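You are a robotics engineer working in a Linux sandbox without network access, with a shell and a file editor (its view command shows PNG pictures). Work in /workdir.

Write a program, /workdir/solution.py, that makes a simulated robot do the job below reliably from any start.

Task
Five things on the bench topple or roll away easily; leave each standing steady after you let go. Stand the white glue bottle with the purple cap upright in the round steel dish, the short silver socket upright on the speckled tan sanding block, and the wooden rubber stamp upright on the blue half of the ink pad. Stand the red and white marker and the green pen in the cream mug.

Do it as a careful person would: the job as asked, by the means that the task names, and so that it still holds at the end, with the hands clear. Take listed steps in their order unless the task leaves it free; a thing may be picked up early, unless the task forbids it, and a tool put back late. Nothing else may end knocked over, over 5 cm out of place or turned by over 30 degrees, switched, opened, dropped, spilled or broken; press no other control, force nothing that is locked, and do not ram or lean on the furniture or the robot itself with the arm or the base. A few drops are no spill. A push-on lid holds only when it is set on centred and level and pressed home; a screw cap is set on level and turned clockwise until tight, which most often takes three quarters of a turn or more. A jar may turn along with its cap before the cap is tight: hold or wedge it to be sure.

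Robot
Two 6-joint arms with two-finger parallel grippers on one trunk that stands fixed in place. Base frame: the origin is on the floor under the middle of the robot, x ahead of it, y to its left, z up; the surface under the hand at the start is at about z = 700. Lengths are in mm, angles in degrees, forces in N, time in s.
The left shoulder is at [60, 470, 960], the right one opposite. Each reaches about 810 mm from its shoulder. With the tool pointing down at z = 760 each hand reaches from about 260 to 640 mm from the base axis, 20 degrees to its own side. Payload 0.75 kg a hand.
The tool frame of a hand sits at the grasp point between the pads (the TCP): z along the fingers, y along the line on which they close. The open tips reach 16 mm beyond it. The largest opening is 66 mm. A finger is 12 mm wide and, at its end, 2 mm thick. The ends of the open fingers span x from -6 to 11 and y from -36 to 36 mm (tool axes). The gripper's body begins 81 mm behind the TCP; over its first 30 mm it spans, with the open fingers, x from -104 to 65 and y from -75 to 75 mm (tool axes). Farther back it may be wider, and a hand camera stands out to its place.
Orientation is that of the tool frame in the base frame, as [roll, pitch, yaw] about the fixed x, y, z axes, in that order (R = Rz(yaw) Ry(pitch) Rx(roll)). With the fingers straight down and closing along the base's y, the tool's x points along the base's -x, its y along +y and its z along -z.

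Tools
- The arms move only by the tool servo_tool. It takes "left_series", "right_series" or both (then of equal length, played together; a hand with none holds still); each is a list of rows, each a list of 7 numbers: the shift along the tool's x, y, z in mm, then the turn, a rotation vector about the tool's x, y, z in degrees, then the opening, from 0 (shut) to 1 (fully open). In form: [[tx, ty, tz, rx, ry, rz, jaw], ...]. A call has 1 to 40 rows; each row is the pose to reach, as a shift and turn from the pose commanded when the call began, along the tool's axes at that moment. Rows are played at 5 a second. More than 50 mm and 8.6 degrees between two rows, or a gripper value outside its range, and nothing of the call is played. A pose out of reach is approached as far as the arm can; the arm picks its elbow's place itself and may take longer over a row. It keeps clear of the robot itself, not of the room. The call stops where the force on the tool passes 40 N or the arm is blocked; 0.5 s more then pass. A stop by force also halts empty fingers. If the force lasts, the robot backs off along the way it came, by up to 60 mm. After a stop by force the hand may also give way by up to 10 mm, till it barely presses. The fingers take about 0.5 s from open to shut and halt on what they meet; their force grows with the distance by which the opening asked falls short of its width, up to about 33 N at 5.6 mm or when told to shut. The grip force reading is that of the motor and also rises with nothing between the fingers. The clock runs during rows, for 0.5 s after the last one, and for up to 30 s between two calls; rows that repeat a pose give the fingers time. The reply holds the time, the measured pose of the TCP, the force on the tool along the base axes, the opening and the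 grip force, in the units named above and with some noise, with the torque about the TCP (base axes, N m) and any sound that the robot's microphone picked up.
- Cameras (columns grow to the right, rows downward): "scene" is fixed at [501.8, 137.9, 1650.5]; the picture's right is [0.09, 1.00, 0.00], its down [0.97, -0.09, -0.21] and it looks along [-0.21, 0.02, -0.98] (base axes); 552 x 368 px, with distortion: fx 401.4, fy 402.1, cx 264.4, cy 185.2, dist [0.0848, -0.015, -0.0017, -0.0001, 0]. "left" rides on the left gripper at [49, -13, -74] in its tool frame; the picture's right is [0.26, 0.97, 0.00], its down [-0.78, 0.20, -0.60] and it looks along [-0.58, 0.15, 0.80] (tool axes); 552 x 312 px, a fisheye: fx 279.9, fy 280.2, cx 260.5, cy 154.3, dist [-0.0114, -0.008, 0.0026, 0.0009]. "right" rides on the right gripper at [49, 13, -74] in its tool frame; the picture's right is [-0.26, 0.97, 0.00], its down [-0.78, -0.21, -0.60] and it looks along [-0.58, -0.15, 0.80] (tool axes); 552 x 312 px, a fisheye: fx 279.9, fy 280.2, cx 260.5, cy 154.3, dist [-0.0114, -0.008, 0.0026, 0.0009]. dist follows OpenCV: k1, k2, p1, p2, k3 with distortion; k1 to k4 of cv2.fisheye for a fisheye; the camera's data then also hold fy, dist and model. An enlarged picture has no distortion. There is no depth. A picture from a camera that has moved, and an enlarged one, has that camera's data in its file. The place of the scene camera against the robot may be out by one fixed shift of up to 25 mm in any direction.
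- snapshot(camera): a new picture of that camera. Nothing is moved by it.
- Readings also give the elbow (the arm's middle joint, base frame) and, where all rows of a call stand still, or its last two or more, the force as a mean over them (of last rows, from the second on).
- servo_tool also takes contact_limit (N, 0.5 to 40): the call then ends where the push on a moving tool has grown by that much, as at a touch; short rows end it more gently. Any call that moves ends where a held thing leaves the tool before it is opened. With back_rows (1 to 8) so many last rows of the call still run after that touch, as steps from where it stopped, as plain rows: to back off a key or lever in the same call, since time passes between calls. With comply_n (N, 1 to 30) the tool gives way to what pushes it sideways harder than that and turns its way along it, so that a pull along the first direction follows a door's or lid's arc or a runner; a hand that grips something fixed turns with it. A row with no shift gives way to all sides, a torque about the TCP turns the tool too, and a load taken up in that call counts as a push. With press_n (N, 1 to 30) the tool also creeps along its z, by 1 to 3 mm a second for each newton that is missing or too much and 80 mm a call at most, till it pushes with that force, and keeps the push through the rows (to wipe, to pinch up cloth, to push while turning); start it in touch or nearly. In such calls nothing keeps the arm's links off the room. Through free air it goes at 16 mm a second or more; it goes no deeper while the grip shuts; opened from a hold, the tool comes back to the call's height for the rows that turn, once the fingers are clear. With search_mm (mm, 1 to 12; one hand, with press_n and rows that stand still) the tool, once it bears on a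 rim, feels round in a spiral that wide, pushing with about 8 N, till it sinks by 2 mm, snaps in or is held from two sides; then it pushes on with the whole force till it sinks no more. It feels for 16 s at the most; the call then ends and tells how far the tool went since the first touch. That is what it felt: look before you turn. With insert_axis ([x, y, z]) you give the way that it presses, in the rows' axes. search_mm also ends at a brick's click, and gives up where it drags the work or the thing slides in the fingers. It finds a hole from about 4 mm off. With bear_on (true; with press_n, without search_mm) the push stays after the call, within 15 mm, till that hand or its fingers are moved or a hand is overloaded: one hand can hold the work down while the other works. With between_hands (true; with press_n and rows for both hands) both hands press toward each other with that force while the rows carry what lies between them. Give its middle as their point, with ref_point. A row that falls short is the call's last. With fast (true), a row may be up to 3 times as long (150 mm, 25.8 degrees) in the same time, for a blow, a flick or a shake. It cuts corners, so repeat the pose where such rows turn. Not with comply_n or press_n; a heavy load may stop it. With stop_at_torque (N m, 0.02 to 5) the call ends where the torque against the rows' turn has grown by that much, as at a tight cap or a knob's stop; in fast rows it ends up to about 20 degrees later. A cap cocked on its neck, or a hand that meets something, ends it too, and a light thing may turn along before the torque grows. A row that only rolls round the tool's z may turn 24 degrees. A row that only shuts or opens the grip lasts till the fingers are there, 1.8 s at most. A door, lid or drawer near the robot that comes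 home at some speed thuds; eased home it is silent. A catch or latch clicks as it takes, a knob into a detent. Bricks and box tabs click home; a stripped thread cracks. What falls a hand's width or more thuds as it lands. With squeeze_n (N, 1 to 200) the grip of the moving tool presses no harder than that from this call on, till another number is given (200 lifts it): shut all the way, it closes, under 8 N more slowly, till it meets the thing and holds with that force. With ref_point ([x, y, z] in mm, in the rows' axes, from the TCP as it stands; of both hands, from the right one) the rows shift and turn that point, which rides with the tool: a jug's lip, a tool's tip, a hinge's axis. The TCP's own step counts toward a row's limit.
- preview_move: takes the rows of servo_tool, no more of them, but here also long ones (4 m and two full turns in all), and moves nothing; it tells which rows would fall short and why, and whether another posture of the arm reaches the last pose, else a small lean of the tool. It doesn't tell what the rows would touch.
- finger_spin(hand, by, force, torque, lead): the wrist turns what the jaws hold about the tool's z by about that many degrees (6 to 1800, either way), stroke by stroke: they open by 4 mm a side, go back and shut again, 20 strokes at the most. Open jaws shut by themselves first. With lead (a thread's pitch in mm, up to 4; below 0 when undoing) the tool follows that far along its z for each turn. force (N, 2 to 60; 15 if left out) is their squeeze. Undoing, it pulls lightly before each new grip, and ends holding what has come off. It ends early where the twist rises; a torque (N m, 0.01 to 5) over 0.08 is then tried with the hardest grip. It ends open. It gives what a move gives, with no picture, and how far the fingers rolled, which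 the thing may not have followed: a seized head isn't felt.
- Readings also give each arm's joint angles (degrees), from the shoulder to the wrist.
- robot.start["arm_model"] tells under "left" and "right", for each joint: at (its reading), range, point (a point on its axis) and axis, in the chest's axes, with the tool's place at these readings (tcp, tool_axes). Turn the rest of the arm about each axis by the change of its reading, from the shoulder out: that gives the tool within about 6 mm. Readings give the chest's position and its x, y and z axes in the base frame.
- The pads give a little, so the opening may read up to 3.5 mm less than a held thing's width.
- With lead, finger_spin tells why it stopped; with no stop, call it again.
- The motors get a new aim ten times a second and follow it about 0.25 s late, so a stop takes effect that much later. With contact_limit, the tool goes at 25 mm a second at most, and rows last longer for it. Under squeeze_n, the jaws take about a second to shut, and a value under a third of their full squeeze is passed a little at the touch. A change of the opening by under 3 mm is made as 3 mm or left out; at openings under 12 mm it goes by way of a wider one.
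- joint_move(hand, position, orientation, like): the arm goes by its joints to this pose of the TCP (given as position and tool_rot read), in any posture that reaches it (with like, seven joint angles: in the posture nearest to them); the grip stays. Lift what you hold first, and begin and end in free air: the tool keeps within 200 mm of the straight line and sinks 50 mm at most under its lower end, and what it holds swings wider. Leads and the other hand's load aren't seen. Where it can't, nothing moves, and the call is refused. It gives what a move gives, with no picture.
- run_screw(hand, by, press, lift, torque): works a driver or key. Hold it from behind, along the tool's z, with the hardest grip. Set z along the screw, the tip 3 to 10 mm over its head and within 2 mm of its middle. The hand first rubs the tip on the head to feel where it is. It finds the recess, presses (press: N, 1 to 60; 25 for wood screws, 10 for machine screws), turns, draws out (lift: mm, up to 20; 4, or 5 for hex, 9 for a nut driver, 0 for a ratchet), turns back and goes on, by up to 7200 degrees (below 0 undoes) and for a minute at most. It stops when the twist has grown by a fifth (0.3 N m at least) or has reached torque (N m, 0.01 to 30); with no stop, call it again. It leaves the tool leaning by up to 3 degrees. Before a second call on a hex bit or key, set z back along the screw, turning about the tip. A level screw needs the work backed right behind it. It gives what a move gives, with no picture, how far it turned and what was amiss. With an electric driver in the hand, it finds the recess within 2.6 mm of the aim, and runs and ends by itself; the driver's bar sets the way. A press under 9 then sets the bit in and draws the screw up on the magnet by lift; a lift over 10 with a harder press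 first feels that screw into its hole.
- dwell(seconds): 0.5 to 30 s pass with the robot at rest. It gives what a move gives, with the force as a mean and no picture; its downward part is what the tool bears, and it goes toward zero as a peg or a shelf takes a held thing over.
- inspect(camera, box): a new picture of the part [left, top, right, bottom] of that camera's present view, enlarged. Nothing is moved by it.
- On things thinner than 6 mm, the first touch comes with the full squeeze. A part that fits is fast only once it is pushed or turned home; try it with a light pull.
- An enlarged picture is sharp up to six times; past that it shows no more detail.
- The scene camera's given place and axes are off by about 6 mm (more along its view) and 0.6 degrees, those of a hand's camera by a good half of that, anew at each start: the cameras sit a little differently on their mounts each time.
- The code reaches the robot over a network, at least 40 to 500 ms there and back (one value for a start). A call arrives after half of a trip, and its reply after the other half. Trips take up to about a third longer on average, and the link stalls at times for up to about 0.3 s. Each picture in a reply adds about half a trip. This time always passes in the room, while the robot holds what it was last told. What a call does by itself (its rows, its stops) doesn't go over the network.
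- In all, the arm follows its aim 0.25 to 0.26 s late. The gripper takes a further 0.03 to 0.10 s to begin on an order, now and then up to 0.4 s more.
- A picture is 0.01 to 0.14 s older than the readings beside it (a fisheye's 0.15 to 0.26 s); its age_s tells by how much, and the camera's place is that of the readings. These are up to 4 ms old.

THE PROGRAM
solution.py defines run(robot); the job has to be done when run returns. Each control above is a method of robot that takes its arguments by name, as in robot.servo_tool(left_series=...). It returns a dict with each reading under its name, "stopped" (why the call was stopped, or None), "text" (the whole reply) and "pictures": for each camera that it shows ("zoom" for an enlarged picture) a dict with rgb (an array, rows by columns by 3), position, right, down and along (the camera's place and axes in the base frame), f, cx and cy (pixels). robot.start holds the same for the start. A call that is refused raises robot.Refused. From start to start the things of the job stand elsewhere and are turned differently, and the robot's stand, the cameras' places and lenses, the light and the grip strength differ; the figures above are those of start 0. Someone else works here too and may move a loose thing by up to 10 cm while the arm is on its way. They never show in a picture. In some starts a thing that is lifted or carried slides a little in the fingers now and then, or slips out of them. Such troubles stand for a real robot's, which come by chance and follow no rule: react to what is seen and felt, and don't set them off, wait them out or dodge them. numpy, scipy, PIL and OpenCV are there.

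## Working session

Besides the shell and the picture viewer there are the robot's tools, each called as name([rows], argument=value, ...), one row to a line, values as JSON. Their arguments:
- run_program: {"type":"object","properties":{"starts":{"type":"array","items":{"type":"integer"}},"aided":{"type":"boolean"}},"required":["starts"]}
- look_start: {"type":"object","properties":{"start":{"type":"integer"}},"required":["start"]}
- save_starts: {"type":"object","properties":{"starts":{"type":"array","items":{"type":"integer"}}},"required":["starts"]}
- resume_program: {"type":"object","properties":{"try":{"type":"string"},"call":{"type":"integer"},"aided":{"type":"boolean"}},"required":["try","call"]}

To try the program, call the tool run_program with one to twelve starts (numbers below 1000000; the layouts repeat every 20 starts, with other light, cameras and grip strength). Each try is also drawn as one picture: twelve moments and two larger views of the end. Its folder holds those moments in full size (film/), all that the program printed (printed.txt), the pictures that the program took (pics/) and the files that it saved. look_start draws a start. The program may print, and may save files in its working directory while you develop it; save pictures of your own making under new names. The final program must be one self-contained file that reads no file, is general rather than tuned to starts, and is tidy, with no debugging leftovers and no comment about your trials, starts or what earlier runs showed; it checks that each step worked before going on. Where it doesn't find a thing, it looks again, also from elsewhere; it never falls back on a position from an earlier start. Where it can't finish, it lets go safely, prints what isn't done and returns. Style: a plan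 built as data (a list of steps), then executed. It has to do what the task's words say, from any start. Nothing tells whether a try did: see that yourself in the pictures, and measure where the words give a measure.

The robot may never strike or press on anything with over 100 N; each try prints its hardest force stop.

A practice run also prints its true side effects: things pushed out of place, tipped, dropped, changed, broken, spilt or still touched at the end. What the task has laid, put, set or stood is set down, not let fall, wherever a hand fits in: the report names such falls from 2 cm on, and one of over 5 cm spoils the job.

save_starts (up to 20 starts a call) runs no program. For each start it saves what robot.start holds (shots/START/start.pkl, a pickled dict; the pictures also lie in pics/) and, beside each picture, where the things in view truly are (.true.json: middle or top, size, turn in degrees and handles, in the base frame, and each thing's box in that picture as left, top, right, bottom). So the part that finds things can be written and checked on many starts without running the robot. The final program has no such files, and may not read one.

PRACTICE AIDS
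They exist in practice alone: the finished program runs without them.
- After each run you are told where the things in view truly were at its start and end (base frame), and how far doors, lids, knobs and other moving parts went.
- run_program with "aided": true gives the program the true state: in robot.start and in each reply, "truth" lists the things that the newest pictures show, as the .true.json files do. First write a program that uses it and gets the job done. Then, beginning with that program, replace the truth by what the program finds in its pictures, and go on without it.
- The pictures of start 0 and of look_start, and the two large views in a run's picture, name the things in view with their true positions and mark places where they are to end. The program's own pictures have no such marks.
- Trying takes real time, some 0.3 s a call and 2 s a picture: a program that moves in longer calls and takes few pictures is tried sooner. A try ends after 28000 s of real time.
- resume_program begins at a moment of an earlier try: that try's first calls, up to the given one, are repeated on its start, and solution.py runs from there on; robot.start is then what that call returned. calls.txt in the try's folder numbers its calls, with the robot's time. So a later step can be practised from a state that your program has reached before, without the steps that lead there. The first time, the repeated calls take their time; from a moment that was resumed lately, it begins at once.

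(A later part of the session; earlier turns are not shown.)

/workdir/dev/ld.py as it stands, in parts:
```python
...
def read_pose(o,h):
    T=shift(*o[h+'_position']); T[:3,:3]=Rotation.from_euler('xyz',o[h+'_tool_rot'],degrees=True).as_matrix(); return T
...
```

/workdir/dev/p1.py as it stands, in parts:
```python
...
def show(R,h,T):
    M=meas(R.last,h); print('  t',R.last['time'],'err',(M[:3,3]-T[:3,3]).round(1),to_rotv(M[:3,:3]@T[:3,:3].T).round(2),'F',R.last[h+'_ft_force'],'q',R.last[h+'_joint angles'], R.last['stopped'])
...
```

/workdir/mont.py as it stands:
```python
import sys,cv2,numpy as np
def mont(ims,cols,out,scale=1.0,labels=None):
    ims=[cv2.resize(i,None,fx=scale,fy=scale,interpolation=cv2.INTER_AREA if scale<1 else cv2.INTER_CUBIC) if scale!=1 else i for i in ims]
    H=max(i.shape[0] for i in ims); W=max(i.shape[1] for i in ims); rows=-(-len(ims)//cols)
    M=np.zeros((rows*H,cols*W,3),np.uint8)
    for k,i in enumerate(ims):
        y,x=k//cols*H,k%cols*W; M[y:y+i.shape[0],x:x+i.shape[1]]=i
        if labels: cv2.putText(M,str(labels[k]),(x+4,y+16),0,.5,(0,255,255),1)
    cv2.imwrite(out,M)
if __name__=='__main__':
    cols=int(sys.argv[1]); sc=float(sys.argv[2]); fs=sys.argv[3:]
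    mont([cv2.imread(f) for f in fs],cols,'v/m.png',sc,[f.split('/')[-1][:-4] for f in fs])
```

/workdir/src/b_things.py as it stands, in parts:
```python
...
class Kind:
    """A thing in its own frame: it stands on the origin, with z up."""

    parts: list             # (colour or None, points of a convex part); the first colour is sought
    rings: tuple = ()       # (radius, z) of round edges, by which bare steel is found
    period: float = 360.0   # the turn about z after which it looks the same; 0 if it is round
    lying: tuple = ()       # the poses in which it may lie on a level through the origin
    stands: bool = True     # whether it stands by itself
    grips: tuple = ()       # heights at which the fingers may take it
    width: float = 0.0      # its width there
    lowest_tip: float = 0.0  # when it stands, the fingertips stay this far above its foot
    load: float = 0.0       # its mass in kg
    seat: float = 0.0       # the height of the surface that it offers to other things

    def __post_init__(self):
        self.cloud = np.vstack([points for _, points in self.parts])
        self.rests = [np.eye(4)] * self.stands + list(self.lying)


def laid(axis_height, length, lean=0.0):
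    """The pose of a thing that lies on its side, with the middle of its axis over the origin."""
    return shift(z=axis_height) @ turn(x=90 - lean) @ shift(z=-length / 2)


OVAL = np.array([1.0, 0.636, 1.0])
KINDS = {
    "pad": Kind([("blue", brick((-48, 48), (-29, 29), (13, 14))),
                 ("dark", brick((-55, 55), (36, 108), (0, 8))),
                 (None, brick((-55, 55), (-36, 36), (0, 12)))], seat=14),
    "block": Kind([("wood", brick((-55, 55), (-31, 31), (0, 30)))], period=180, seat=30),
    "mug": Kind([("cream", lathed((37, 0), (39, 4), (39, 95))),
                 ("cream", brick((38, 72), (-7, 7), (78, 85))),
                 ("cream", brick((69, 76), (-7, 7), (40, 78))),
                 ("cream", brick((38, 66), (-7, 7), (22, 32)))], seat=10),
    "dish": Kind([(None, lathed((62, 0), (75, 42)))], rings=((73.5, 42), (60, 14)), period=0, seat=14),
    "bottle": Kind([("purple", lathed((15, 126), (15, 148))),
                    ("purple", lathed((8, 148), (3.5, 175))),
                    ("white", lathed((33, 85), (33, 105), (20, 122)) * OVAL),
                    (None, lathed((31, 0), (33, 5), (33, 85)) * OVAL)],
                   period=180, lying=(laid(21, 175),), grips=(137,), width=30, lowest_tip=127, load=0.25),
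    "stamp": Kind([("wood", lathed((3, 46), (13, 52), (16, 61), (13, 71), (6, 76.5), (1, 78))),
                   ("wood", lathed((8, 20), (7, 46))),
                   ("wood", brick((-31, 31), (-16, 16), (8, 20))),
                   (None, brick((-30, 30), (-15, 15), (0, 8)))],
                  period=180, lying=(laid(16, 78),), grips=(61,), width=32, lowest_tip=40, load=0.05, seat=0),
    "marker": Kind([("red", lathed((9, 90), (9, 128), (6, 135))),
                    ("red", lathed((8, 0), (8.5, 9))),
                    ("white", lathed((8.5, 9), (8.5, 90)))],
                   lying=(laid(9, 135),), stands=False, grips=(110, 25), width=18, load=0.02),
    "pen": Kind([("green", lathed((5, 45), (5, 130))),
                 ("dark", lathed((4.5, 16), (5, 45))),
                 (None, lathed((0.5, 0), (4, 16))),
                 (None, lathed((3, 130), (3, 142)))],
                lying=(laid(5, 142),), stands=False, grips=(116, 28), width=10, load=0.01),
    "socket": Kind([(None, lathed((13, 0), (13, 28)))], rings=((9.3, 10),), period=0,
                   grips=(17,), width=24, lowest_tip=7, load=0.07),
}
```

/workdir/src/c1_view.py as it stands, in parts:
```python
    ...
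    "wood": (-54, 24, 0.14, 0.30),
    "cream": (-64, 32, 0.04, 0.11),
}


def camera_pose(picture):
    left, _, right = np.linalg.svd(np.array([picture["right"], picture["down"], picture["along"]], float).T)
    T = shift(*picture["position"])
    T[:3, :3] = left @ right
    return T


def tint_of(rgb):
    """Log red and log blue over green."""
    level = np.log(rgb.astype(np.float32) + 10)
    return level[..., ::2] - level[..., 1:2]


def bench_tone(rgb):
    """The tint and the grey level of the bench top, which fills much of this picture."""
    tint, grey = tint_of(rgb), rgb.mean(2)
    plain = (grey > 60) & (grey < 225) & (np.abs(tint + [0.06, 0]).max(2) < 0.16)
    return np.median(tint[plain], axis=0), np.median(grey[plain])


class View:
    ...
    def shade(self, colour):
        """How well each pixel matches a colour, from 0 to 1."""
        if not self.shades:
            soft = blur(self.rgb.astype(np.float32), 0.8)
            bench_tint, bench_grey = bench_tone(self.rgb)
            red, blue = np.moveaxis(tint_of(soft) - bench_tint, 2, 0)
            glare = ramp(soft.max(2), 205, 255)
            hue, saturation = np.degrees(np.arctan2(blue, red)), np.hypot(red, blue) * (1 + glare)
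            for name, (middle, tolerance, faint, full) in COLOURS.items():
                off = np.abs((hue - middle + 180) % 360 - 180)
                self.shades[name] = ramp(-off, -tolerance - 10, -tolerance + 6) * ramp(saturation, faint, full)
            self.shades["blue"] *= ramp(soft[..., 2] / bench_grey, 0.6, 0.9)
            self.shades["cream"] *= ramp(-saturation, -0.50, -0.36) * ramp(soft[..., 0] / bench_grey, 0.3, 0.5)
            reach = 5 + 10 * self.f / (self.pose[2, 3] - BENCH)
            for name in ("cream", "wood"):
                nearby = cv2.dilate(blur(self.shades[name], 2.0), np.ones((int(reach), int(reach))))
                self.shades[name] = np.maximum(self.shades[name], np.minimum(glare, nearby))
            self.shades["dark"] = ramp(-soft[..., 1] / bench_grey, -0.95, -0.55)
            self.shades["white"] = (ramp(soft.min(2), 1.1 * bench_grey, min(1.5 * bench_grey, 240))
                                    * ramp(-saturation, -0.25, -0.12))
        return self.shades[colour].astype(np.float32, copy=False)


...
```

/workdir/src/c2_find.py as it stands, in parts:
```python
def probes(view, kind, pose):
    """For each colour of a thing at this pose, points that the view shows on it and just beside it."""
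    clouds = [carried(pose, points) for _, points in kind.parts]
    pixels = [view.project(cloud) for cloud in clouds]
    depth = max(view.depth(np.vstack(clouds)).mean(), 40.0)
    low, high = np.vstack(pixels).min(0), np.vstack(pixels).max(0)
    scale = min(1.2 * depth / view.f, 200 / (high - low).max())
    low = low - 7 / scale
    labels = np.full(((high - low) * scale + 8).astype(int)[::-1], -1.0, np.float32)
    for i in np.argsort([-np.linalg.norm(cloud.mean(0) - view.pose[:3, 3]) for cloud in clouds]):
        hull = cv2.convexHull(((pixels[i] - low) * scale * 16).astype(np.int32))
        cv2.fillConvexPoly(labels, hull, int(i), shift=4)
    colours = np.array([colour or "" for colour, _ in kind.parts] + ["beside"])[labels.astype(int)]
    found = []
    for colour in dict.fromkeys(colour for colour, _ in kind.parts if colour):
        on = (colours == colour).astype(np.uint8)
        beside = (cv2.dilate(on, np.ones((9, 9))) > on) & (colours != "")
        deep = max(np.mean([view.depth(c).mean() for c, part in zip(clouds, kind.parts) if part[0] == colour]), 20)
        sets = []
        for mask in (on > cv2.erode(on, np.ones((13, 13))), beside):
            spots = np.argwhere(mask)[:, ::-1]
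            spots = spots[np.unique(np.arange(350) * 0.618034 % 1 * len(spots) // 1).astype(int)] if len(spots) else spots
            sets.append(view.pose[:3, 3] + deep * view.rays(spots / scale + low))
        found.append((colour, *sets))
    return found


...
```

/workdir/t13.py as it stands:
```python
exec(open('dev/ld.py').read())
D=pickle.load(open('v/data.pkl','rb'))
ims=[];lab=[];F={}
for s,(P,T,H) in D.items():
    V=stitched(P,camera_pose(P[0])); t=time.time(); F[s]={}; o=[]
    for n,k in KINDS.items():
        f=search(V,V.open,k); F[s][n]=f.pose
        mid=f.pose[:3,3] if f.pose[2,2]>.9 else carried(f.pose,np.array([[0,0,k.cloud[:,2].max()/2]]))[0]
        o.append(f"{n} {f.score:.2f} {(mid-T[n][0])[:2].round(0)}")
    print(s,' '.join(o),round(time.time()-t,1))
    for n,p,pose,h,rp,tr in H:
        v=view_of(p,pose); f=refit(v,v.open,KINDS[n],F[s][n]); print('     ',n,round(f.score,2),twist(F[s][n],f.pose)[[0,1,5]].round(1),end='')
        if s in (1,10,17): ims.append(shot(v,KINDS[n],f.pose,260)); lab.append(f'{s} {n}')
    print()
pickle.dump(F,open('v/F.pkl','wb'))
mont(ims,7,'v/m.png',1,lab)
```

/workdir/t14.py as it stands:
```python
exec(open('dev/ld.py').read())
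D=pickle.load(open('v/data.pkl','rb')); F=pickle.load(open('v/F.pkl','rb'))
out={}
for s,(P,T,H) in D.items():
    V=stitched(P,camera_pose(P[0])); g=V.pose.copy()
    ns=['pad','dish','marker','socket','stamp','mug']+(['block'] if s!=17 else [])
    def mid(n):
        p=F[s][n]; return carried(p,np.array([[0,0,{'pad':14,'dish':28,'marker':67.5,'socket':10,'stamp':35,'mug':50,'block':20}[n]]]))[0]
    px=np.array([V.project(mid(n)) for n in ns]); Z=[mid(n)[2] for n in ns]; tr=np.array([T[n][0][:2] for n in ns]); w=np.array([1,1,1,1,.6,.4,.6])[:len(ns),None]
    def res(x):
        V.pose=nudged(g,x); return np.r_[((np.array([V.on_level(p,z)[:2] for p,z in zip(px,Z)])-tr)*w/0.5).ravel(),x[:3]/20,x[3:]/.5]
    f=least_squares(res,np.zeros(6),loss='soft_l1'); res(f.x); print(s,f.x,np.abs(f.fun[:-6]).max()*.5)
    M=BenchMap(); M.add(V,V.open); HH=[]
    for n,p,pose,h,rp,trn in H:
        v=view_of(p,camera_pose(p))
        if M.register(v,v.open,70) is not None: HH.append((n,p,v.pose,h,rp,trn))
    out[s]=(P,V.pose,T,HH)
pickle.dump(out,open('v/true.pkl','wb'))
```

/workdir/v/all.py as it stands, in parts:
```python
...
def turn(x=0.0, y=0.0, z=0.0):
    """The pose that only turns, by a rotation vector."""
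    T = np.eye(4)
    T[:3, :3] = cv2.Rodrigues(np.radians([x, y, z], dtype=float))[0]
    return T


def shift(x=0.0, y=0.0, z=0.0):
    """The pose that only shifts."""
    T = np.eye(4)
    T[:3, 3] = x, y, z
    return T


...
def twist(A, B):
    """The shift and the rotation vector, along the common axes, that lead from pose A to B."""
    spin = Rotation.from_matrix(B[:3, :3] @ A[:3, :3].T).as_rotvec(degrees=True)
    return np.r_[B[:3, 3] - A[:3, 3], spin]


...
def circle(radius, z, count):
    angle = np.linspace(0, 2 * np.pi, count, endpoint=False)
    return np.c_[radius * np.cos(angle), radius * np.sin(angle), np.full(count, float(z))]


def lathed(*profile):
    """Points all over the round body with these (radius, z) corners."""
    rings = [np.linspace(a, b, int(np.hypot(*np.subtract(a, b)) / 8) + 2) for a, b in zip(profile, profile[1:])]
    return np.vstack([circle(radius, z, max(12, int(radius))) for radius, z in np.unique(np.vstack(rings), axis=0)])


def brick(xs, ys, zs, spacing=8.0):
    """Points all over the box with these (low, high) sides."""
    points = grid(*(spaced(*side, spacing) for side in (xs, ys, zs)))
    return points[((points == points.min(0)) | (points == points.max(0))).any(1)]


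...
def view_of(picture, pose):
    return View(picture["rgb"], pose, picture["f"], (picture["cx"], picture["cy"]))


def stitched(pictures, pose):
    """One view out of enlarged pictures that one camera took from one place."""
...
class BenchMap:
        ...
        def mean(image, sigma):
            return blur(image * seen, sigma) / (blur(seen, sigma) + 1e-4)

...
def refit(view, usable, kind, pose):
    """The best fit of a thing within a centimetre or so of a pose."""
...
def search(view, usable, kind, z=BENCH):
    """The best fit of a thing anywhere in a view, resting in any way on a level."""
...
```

View /workdir/v/m.png

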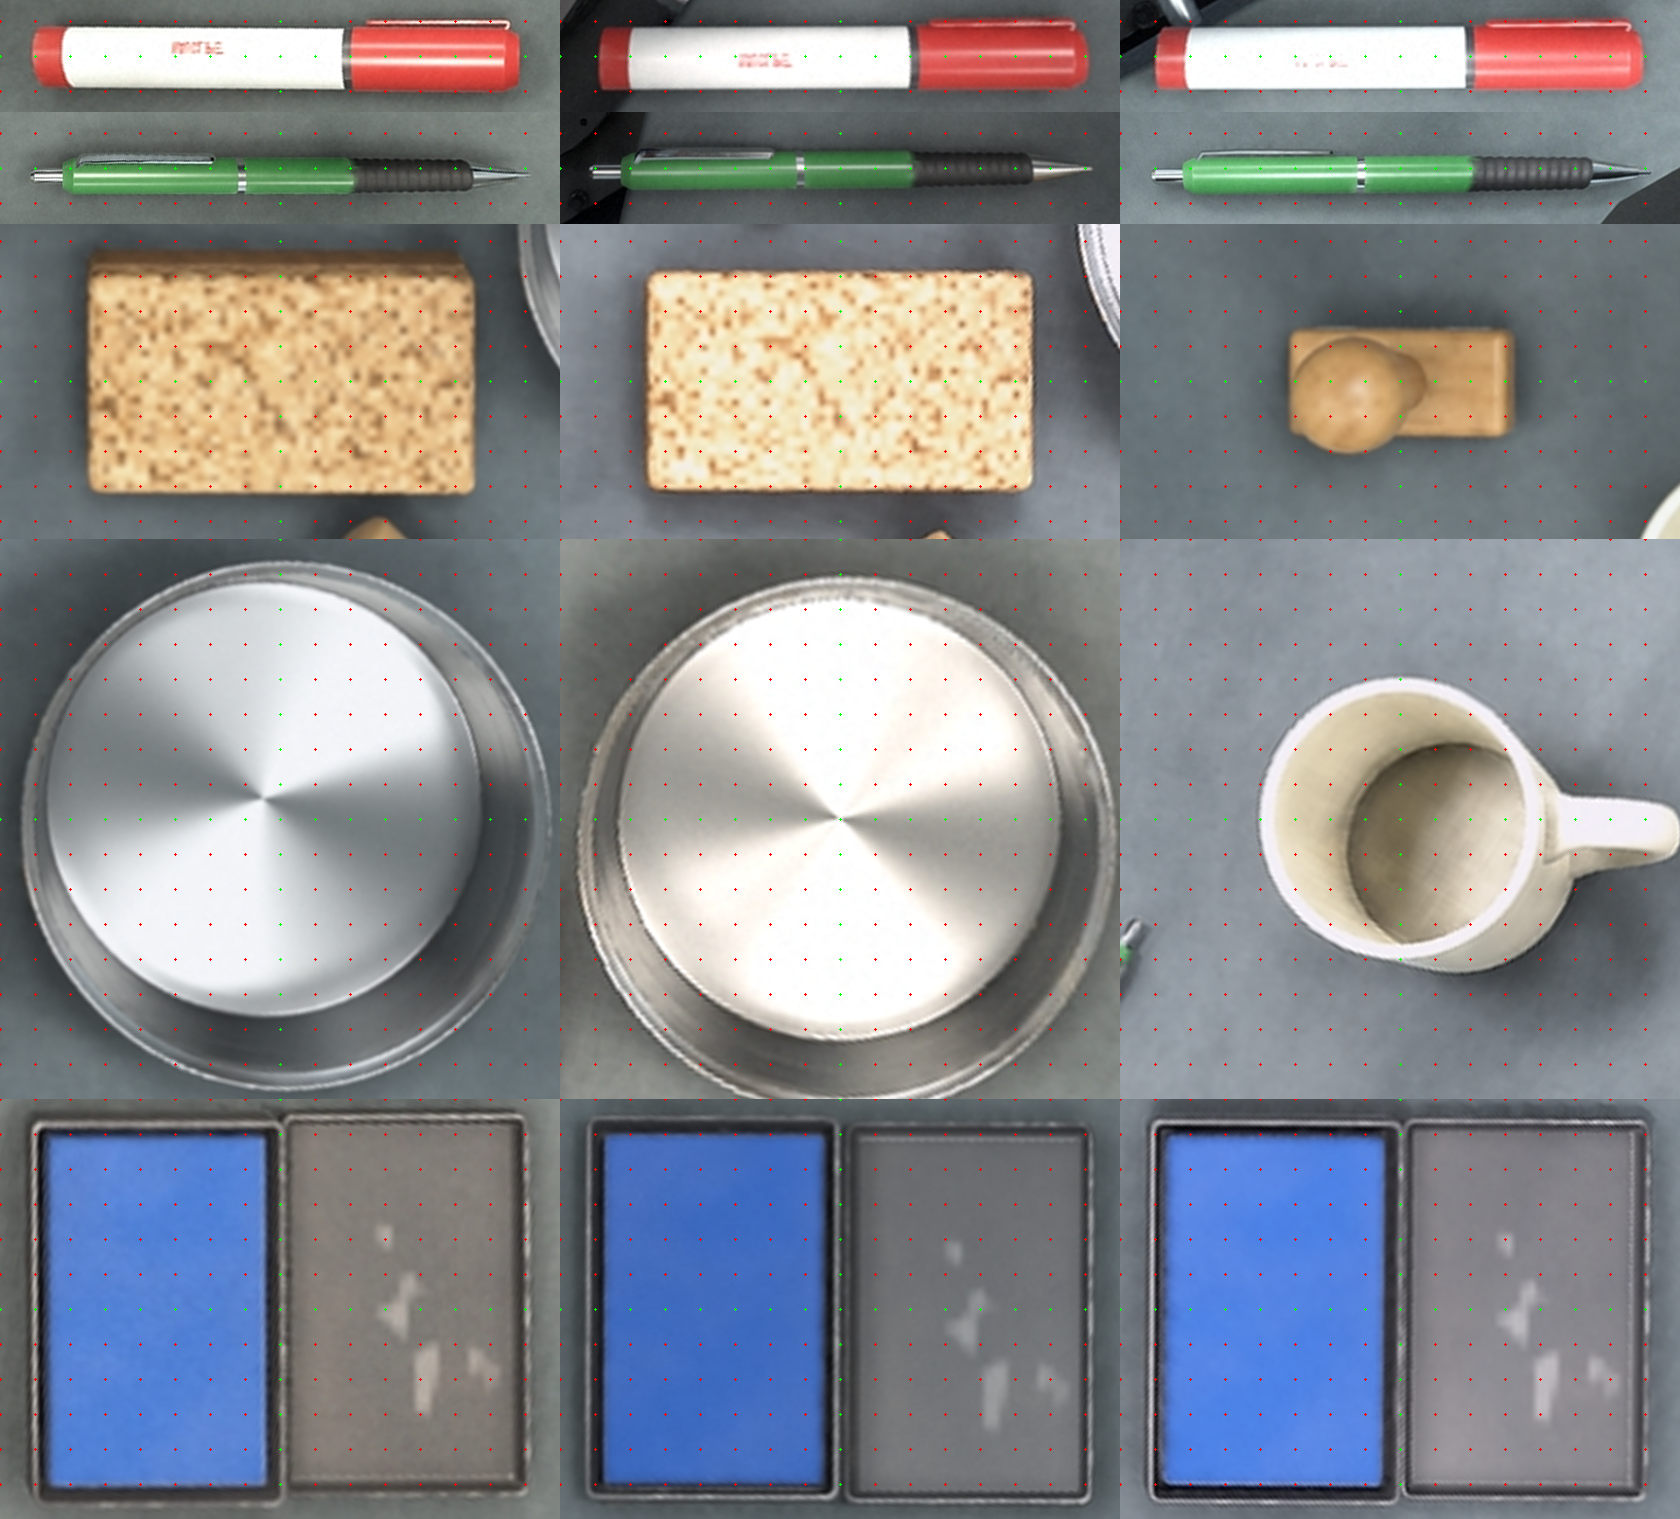

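```bash
cd /workdir && python3 - <<'E'
s=open('src/b_things.py').read()
a=s.index('OVAL =')
s=s[:a]+'''OVAL = np.array([1.0, 0.636, 1.0])
KINDS = {
    "pad": Kind([("blue", brick((-50, 50), (-31, 31), (13.5, 14))),
                 (None, brick((-54, 54), (-35, 35), (0, 6)))], period=180, seat=14),
    "block": Kind([("wood", brick((-55, 55), (-31, 31), (0, 29.5)))], period=180, seat=30),
    "mug": Kind([("cream", lathed((37, 0), (39.5, 4), (39.5, 95))),
                 ("cream", brick((39, 70), (-6, 6), (74, 82))),
                 ("cream", brick((68, 75), (-6, 6), (40, 74))),
                 ("cream", brick((39, 66), (-6, 6), (22, 32)))], seat=10),
    "dish": Kind([(None, lathed((63, 0), (75, 42)))], rings=((74, 42), (62.5, 14)), period=0, seat=14),
    "bottle": Kind([("purple", lathed((14.5, 130), (14.5, 146), (6.5, 151))),
                    ("purple", lathed((6.5, 151), (3, 175))),
                    ("white", np.vstack([lathed((33, 85), (33, 102), (26, 116)) * OVAL, circle(14, 129, 14)])),
                    (None, lathed((31, 0), (33, 5), (33, 85)) * OVAL)],
                   period=180, lying=(laid(21, 175),), grips=(139,), width=29, lowest_tip=130, load=0.25),
    "stamp": Kind([("wood", lathed((7.5, 37), (14, 52), (15.5, 60), (13.5, 69), (8, 75), (1, 77))),
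                   ("wood", lathed((8.7, 15), (7.5, 37))),
                   ("wood", brick((-31, 31), (-15, 15), (10, 15))),
                   (None, brick((-31, 31), (-15, 15), (0, 10)))],
                  period=180, lying=(laid(15, 77),), grips=(60,), width=31, lowest_tip=40, load=0.05),
    "marker": Kind([("red", lathed((9, 91), (9, 134), (7, 139))),
                    ("red", lathed((7.5, 0), (8.5, 8))),
                    ("white", lathed((8.5, 8), (8.5, 89)))],
                   lying=(laid(9, 139),), stands=False, grips=(112, 27), width=18, load=0.02),
    "pen": Kind([("green", lathed((5, 50), (5, 133))),
                 ("dark", lathed((4.5, 16), (5, 50))),
                 (None, lathed((0.5, 0), (4, 16))),
                 (None, lathed((2, 133), (2, 142)))],
                lying=(laid(5, 142),), stands=False, grips=(116, 28), width=10, load=0.01),
    "socket": Kind([(None, lathed((13, 0), (13, 28)))], rings=((9.3, 12),), period=0,
                   grips=(17,), width=24, lowest_tip=7, load=0.07),
}


'''
open('src/b_things.py','w').write(s)
for f in ('t13.py','t14.py'):
    t=open(f).read().replace('67.5','69.5').replace("'socket':10","'socket':12").replace("+(['block'] if s!=17 else [])","+['block','pen']").replace("'block':20}","'block':20,'pen':71}").replace("[1,1,1,1,.6,.4,.6]","[1,.6,1,1,1,.4,1,1]"); open(f,'w').write(t)
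E
python3 t13.py; python3 t14.py; cat > t17.py <<'E'
exec(open('dev/ld.py').read())
D=pickle.load(open('v/true.pkl','rb'))
for z in (8,10,12,14,16,18):
    e=[];sc=[]
    for s,(P,sp,T,H) in D.items():
        k=Kind(KINDS['socket'].parts,rings=((9.3,z),)); c=shift(*T['socket'][0][:2],700); q=[]
        for n,p,pose,h,rp,tr in H:
            v=view_of(p,pose); f=refit(v,v.open,k,c)
            if f.score>.6: e.append(np.linalg.norm(f.pose[:2,3]-c[:2,3])); sc.append(f.score)
    print(z,np.median(e),len(e),np.mean(sc))
from dataclasses import replace
def scaled(k,f): return replace(k,parts=[(c,p*f) for c,p in k.parts],rings=tuple((r*f,z) for r,z in k.rings))
for s,(P,sp,T,H) in D.items():
    V=stitched(P,sp); o=[]
    for n in ('pad','block','mug','dish','marker'):
        k=KINDS[n]; p=search(V,V.open,k).pose if n=='marker' else refit(V,V.open,k,shift(*T[n][0][:2],700)@turn(z=T[n][1])).pose
        fs=np.linspace(.95,1.05,11); sc=[refit(V,V.open,scaled(k,f),p).score for f in fs]; i=np.clip(np.argmax(sc),2,8); c=np.polyfit(fs[i-2:i+3],sc[i-2:i+3],2); o.append(f'{n} {-c[1]/2/c[0]:.3f} ({max(sc):.2f})')
    print(s,*o)
E
python3 t17.py
```

```text
1 pad 0.76 [-16.   9.] block 0.69 [-22.  11.] mug 0.66 [-20.  13.] dish 0.74 [-23.  16.] bottle 0.87 [-16.  19.] stamp 0.89 [-20.  10.] marker 0.76 [-17.  19.] pen 0.76 [-13.  14.] socket 0.81 [-18.  16.] 6.5
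      socket 0.87 [ 0.2 -0.2  0. ]      stamp 0.92 [0.  0.3 1. ]      marker 0.74 [ 0.  -1.9  0. ]      pen 0.73 [-0.3  0.3  0. ]      mug 0.7 [ 4.  -0.6 -1. ]      block 0.64 [-1.6  5.2  2. ]      bottle 0.8 [-0.7  1.5  1. ]
4 pad 0.90 [4. 6.] block 0.83 [6. 6.] mug 0.72 [7. 5.] dish 0.78 [6. 6.] bottle 0.86 [4. 5.] stamp 0.90 [7. 6.] marker 0.78 [4. 6.] pen 0.80 [4. 8.] socket 0.83 [5. 6.] 6.1
      socket 0.89 [ 0.5 -0.4  0. ]      stamp 0.92 [ 0.6 -0.6  1. ]      pen 0.7 [ 0.6 -0.3  0. ]      mug 0.74 [ 0.   0.3 -1. ]      block 0.77 [0.3 0.6 2. ]      bottle 0.88 [  1.6   2.8 -12. ]      marker 0.8 [-0.3  1.6  0. ]
7 pad 0.82 [  8. -13.] block 0.81 [  8. -10.] mug 0.75 [  7. -10.] dish 0.86 [  9. -10.] bottle 0.84 [  9. -10.] stamp 0.93 [  7. -10.] marker 0.79 [  9. -10.] pen 0.80 [  8. -10.] socket 0.94 [ 10. -11.] 6.3
      stamp 0.9 [ 0.  -0.6  1. ]      bottle 0.88 [ 2.8  0.6 14. ]      socket 0.82 [0.7 0.8 0. ]      marker 0.8 [1.2 0.7 1. ]      pen 0.65 [ 0.1 -1.5 -1. ]      mug 0.82 [ 1.3 -0.6 -1. ]      block 0.78 [-2.5 -0.1  0. ]
10 pad 0.83 [4. 9.] block 0.85 [ 4. 12.] mug 0.80 [ 4. 10.] dish 0.81 [ 5. 13.] bottle 0.88 [ 7. 10.] stamp 0.94 [ 3. 10.] marker 0.83 [ 7. 10.] pen 0.79 [ 4. 11.] socket 0.88 [ 6. 11.] 6.2
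      stamp 0.86 [0. 0. 0.]      bottle 0.88 [ 0.9  1.9 -4. ]      socket 0.85 [0.1 0.1 0. ]      marker 0.76 [0.9 0.  0. ]      pen 0.66 [ 0.9 -0.3  0. ]      mug 0.84 [ 0.3  0.  -1. ]      block 0.75 [0.6 0.6 1. ]
13 pad 0.84 [ 0. 11.] block 0.74 [-7. 11.] mug 0.71 [-3. 10.] dish 0.83 [-10.  15.] bottle 0.87 [-9. 16.] stamp 0.92 [-2.  8.] marker 0.74 [-7. 18.] pen 0.74 [ 2. 15.] socket 0.83 [-4. 12.] 6.4
      socket 0.75 [0.2 0.  0. ]      stamp 0.93 [0.6 0.3 0. ]      marker 0.76 [-0.3 -2.5  0. ]      pen 0.69 [0.3 0.9 0. ]      mug 0.02 [ -9.4  -6.3 -13. ]      block 0.7 [-1.6 -1.   3. ]      bottle 0.81 [-0.3  2.2 -0. ]
17 pad 0.80 [ 0. 11.] block 0.88 [ 1. 14.] mug 0.73 [ 4. 12.] dish 0.80 [ 3. 16.] bottle 0.88 [ 6. 14.] stamp 0.93 [ 0. 13.] marker 0.73 [ 7. 14.] pen 0.73 [3. 9.] socket 0.88 [ 2. 14.] 6.4
      bottle 0.79 [ 1.6  1.9 -2. ]      socket 0.89 [1.1 0.2 0. ]      stamp 0.89 [1.2 0.3 6. ]      marker 0.65 [ 0.6 -0.9  0. ]      pen 0.77 [-1.1 -0.7  1. ]      mug 0.68 [ 0.  1. -4.]      block 0.73 [0.6 1.2 0. ]
1 [ 12.62 -15.44  21.28  -0.14  -0.2    0.74] 1.4169194404158816
4 [ 6.14  1.42 -0.19 -0.43  0.59 -0.04] 1.47506889967309
7 [-4.4   7.47  5.76  0.26  0.21 -0.16] 1.4918591667677674
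10 [-5.6  -7.56  7.59 -0.12  0.01 -0.31] 1.4722311242904595
13 [  5.98 -12.96  19.38  -0.46   0.53   1.17] 1.1697573096073484
17 [ 1.96 -3.88 10.93 -0.59  0.16 -0.48] 1.0624328251080897
8 3.424932790463107 19 0.8458509
10 2.2292705837758695 19 0.8459572
12 1.307425321537526 19 0.8495177
14 0.5476611942084538 19 0.84369737
16 1.053228494270815 19 0.8397622
18 1.978785681024136 17 0.8568607
1 pad 0.956 (0.97) block 0.986 (0.86) mug 0.984 (0.79) dish 1.008 (0.82) marker 0.971 (0.89)
4 pad 0.952 (0.99) block 0.981 (0.87) mug 0.974 (0.82) dish 1.009 (0.83) marker 0.964 (0.85)
7 pad 0.952 (1.00) block 0.982 (0.90) mug 0.976 (0.85) dish 1.008 (0.87) marker 0.972 (0.85)
10 pad 0.952 (1.00) block 0.992 (0.91) mug 0.992 (0.83) dish 1.010 (0.82) marker 0.987 (0.86)
13 pad 0.947 (0.98) block 0.986 (0.86) mug 0.989 (0.82) dish 1.006 (0.85) marker 0.977 (0.85)
17 pad 0.951 (0.99) block 1.003 (0.87) mug 0.986 (0.83) dish 1.009 (0.81) marker 0.980 (0.82)
```

```bash
cd /workdir && python3 - <<'E'
s=open('src/b_things.py').read()
s=s.replace('''    parts: list             # (colour or None, points of a convex part); the first colour is sought
''','''    parts: list             # (colour, points) of its convex parts; the first colour is sought
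''')
s=s.replace('''(None, brick((-54, 54), (-35, 35), (0, 6)))]''','''("other", brick((-54, 54), (-35, 35), (0, 6)))]''').replace('brick((-50, 50), (-31, 31), (13.5, 14))','brick((-49.5, 49.5), (-30.5, 30.5), (13.5, 14))')
s=s.replace('((74, 42), (62.5, 14))','((74.6, 42), (63, 14))').replace('((9.3, 12),)','((9.3, 14),)')
s=s.replace('(None, lathed((0.5, 0)','("other", lathed((0.5, 0)').replace('(None, lathed((2, 133)','("other", lathed((2, 133)').replace('(None, lathed((63, 0)','("other", lathed((63, 0)').replace('(None, lathed((13, 0)','("other", lathed((13, 0)').replace('(None,','("any",')
open('src/b_things.py','w').write(s)
s=open('src/c2_find.py').read()
s=s.replace('''[colour or "" for colour, _ in kind.parts] + ["beside"]''','''[colour for colour, _ in kind.parts] + ["other"]''').replace('in kind.parts if colour):','in kind.parts if colour not in ("any", "other")):').replace('(colours != "")','(colours != "any")')
open('src/c2_find.py','w').write(s)
s=open('src/c1_view.py').read()
s=s.replace('''def bench_tone(rgb):
    """The tint and the grey level of the bench top, which fills much of this picture."""
    tint, grey = tint_of(rgb), rgb.mean(2)
    plain = (grey > 60) & (grey < 225) & (np.abs(tint + [0.06, 0]).max(2) < 0.16)
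    return np.median(tint[plain], axis=0), np.median(grey[plain])
''','''def bench_tone(pixels):
    """The tint and the grey level of the bench top, which many of these pixels show."""
    tint, grey = tint_of(pixels), pixels.mean(1)
    plain = (grey > 60) & (grey < 225) & (np.abs(tint - BENCH_TINT).max(1) < 0.13)
    if plain.sum() < 200:
        return BENCH_TINT, 130.0
    return np.median(tint[plain], axis=0), np.median(grey[plain])
''').replace("bench_tone(self.rgb)","bench_tone(self.rgb[self.open > 0][::7])").replace('''    "cream": (-64, 32, 0.04, 0.11),
}
''','''    "cream": (-64, 32, 0.04, 0.11),
}
BENCH_TINT = np.array([-0.06, 0.0])
''')
open('src/c1_view.py','w').write(s)
E
python3 t17.py | tail -6; python3 - <<'E'
exec(open('/workdir/dev/ld.py').read())
L=pickle.load(open('/workdir/runs/005_start1/log.pkl','rb'))
for i,(c,k,o) in enumerate(L):
    if c=='snapshot' and k.get('thing'):
        rp=read_pose(L[i-1][2],k['camera']); p=L[i+1][2]['pictures']['zoom']
        print(twist(np.eye(4),np.linalg.inv(rp)@camera_pose(p)),twist(np.eye(4),np.linalg.inv(rp)@camera_pose(o['pictures'][k['camera']])),p['cx'],p['cy'],p['f'])
print([ (o['pictures']['zoom']['f'],o['pictures']['zoom']['cx'],o['pictures']['zoom']['cy'],o['pictures']['zoom']['rgb'].shape) for c,k,o in L[4:8]])
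print(L[15][2]['text'][:900])
E
ls runs/005_start1 runs/005_start1/pics | head -30; df -h /workdir | tail -1
```

```text
1 pad 1.002 (0.85) block 0.990 (0.87) mug 0.988 (0.79) dish 0.999 (0.82) marker 0.972 (0.88)
4 pad 0.995 (0.91) block 0.981 (0.87) mug 0.974 (0.82) dish 1.001 (0.83) marker 0.964 (0.85)
7 pad 0.993 (0.90) block 0.982 (0.90) mug 0.976 (0.84) dish 1.000 (0.87) marker 0.972 (0.85)
10 pad 1.001 (0.88) block 0.992 (0.92) mug 0.994 (0.83) dish 1.002 (0.81) marker 0.987 (0.85)
13 pad 1.001 (0.92) block 0.986 (0.86) mug 0.989 (0.82) dish 0.998 (0.85) marker 0.977 (0.84)
17 pad 0.995 (0.88) block 1.004 (0.87) mug 0.986 (0.83) dish 1.001 (0.80) marker 0.980 (0.82)
[ 49.23 -12.21 -73.69 -31.11 -23.97  72.35] [ 49.23 -12.21 -73.79 -31.12 -23.98  72.35] 264.7 370.8 476.5
[ 49.13 -12.41 -73.4  -31.11 -23.99  72.3 ] [ 49.03 -12.38 -73.5  -31.11 -23.99  72.3 ] 264.7 370.8 476.5
[ 49.11 -12.71 -73.8  -31.16 -24.    72.29] [ 49.02 -12.76 -73.8  -31.16 -24.    72.29] 264.7 370.8 476.5
[ 49.06 -12.46 -73.71 -31.11 -23.94  72.31] [ 49.06 -12.46 -73.71 -31.11 -23.95  72.31] 264.7 370.8 476.5
[ 49.25 -12.45 -73.59 -31.06 -23.92  72.31] [ 49.17 -12.39 -73.69 -31.07 -23.93  72.31] 264.7 370.8 476.5
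[ 49.36 -12.32 -74.28 -31.18 -23.92  72.3 ] [ 49.19 -12.36 -74.31 -31.19 -23.93  72.3 ] 264.7 370.8 476.5
[ 48.41  12.11 -73.1  -25.68 -33.29 100.67] [ 48.42  12.11 -73.2  -25.68 -33.3  100.67] 264.7 370.8 476.5
[(1123.6, 784.7, 551.1, (372, 552, 3)), (1111.4, 241.5, 551.1, (372, 552, 3)), (1123.6, -293.4, 549.8, (372, 552, 3)), (1111.8, 782.2, 189.3, (372, 552, 3))]
time: 14.3
left_position: [405.0, 103.0, 827.7]
left_tool_rot: [179.9, -0.5, 133.3]
left_ft_force: [2.2, -1.8, 4.9]
left_mean force: [1.83, -2.04, 4.57]
left_ft_torque: [0.16, 0.32, 0.05]
left_finger_gap: 65.9
left_grip_force: 0.1
left_joint angles: [46.8, 38.8, 0.0, 76.6, -0.1, 65.1, 0.1]
left_elbow: [220.9, 299.1, 1156.2]
right_position: [45.9, -278.4, 1075.7]
right_tool_rot: [-180.0, -1.0, -85.1]
right_ft_force: [0.6, 7.1, 2.2]
right_mean force: [0.37, 7.07, 2.25]
right_ft_torque: [0.07, -0.02, -0.04]
right_finger_gap: 65.9
right_grip_force: 0.2
right_joint angles: [94.2, -30.9, 0.0, 115.6, 0.0, 96.3, -0.7]
right_elbow: [67.9, -572.8, 1248.1]
left joints allow a turn about the tool's z of: [170.0, -170.0]
chest position: [0.2, -0.0, 960.1]
chest axes: [[1.0, 0.0, 0.0], [0.0, 1.0, 0.0], [0.0, 0.0, 1.0]]
runs/005_start1:
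calls.txt
film
film.png
log.pkl
pics
printed.txt
solution.py

runs/005_start1/pics:
000_left.json
000_left.png
000_right.json
000_right.png
000_scene.json
000_scene.png
003_scene.json
003_scene.png
004_zoom.json
004_zoom.png
005_zoom.json
005_zoom.png
006_zoom.json
006_zoom.png
007_zoom.json
007_zoom.png
008_zoom.json
008_zoom.png
009_zoom.json
009_zoom.png
/dev/vda        252G  1.9G   80G   3% /
```

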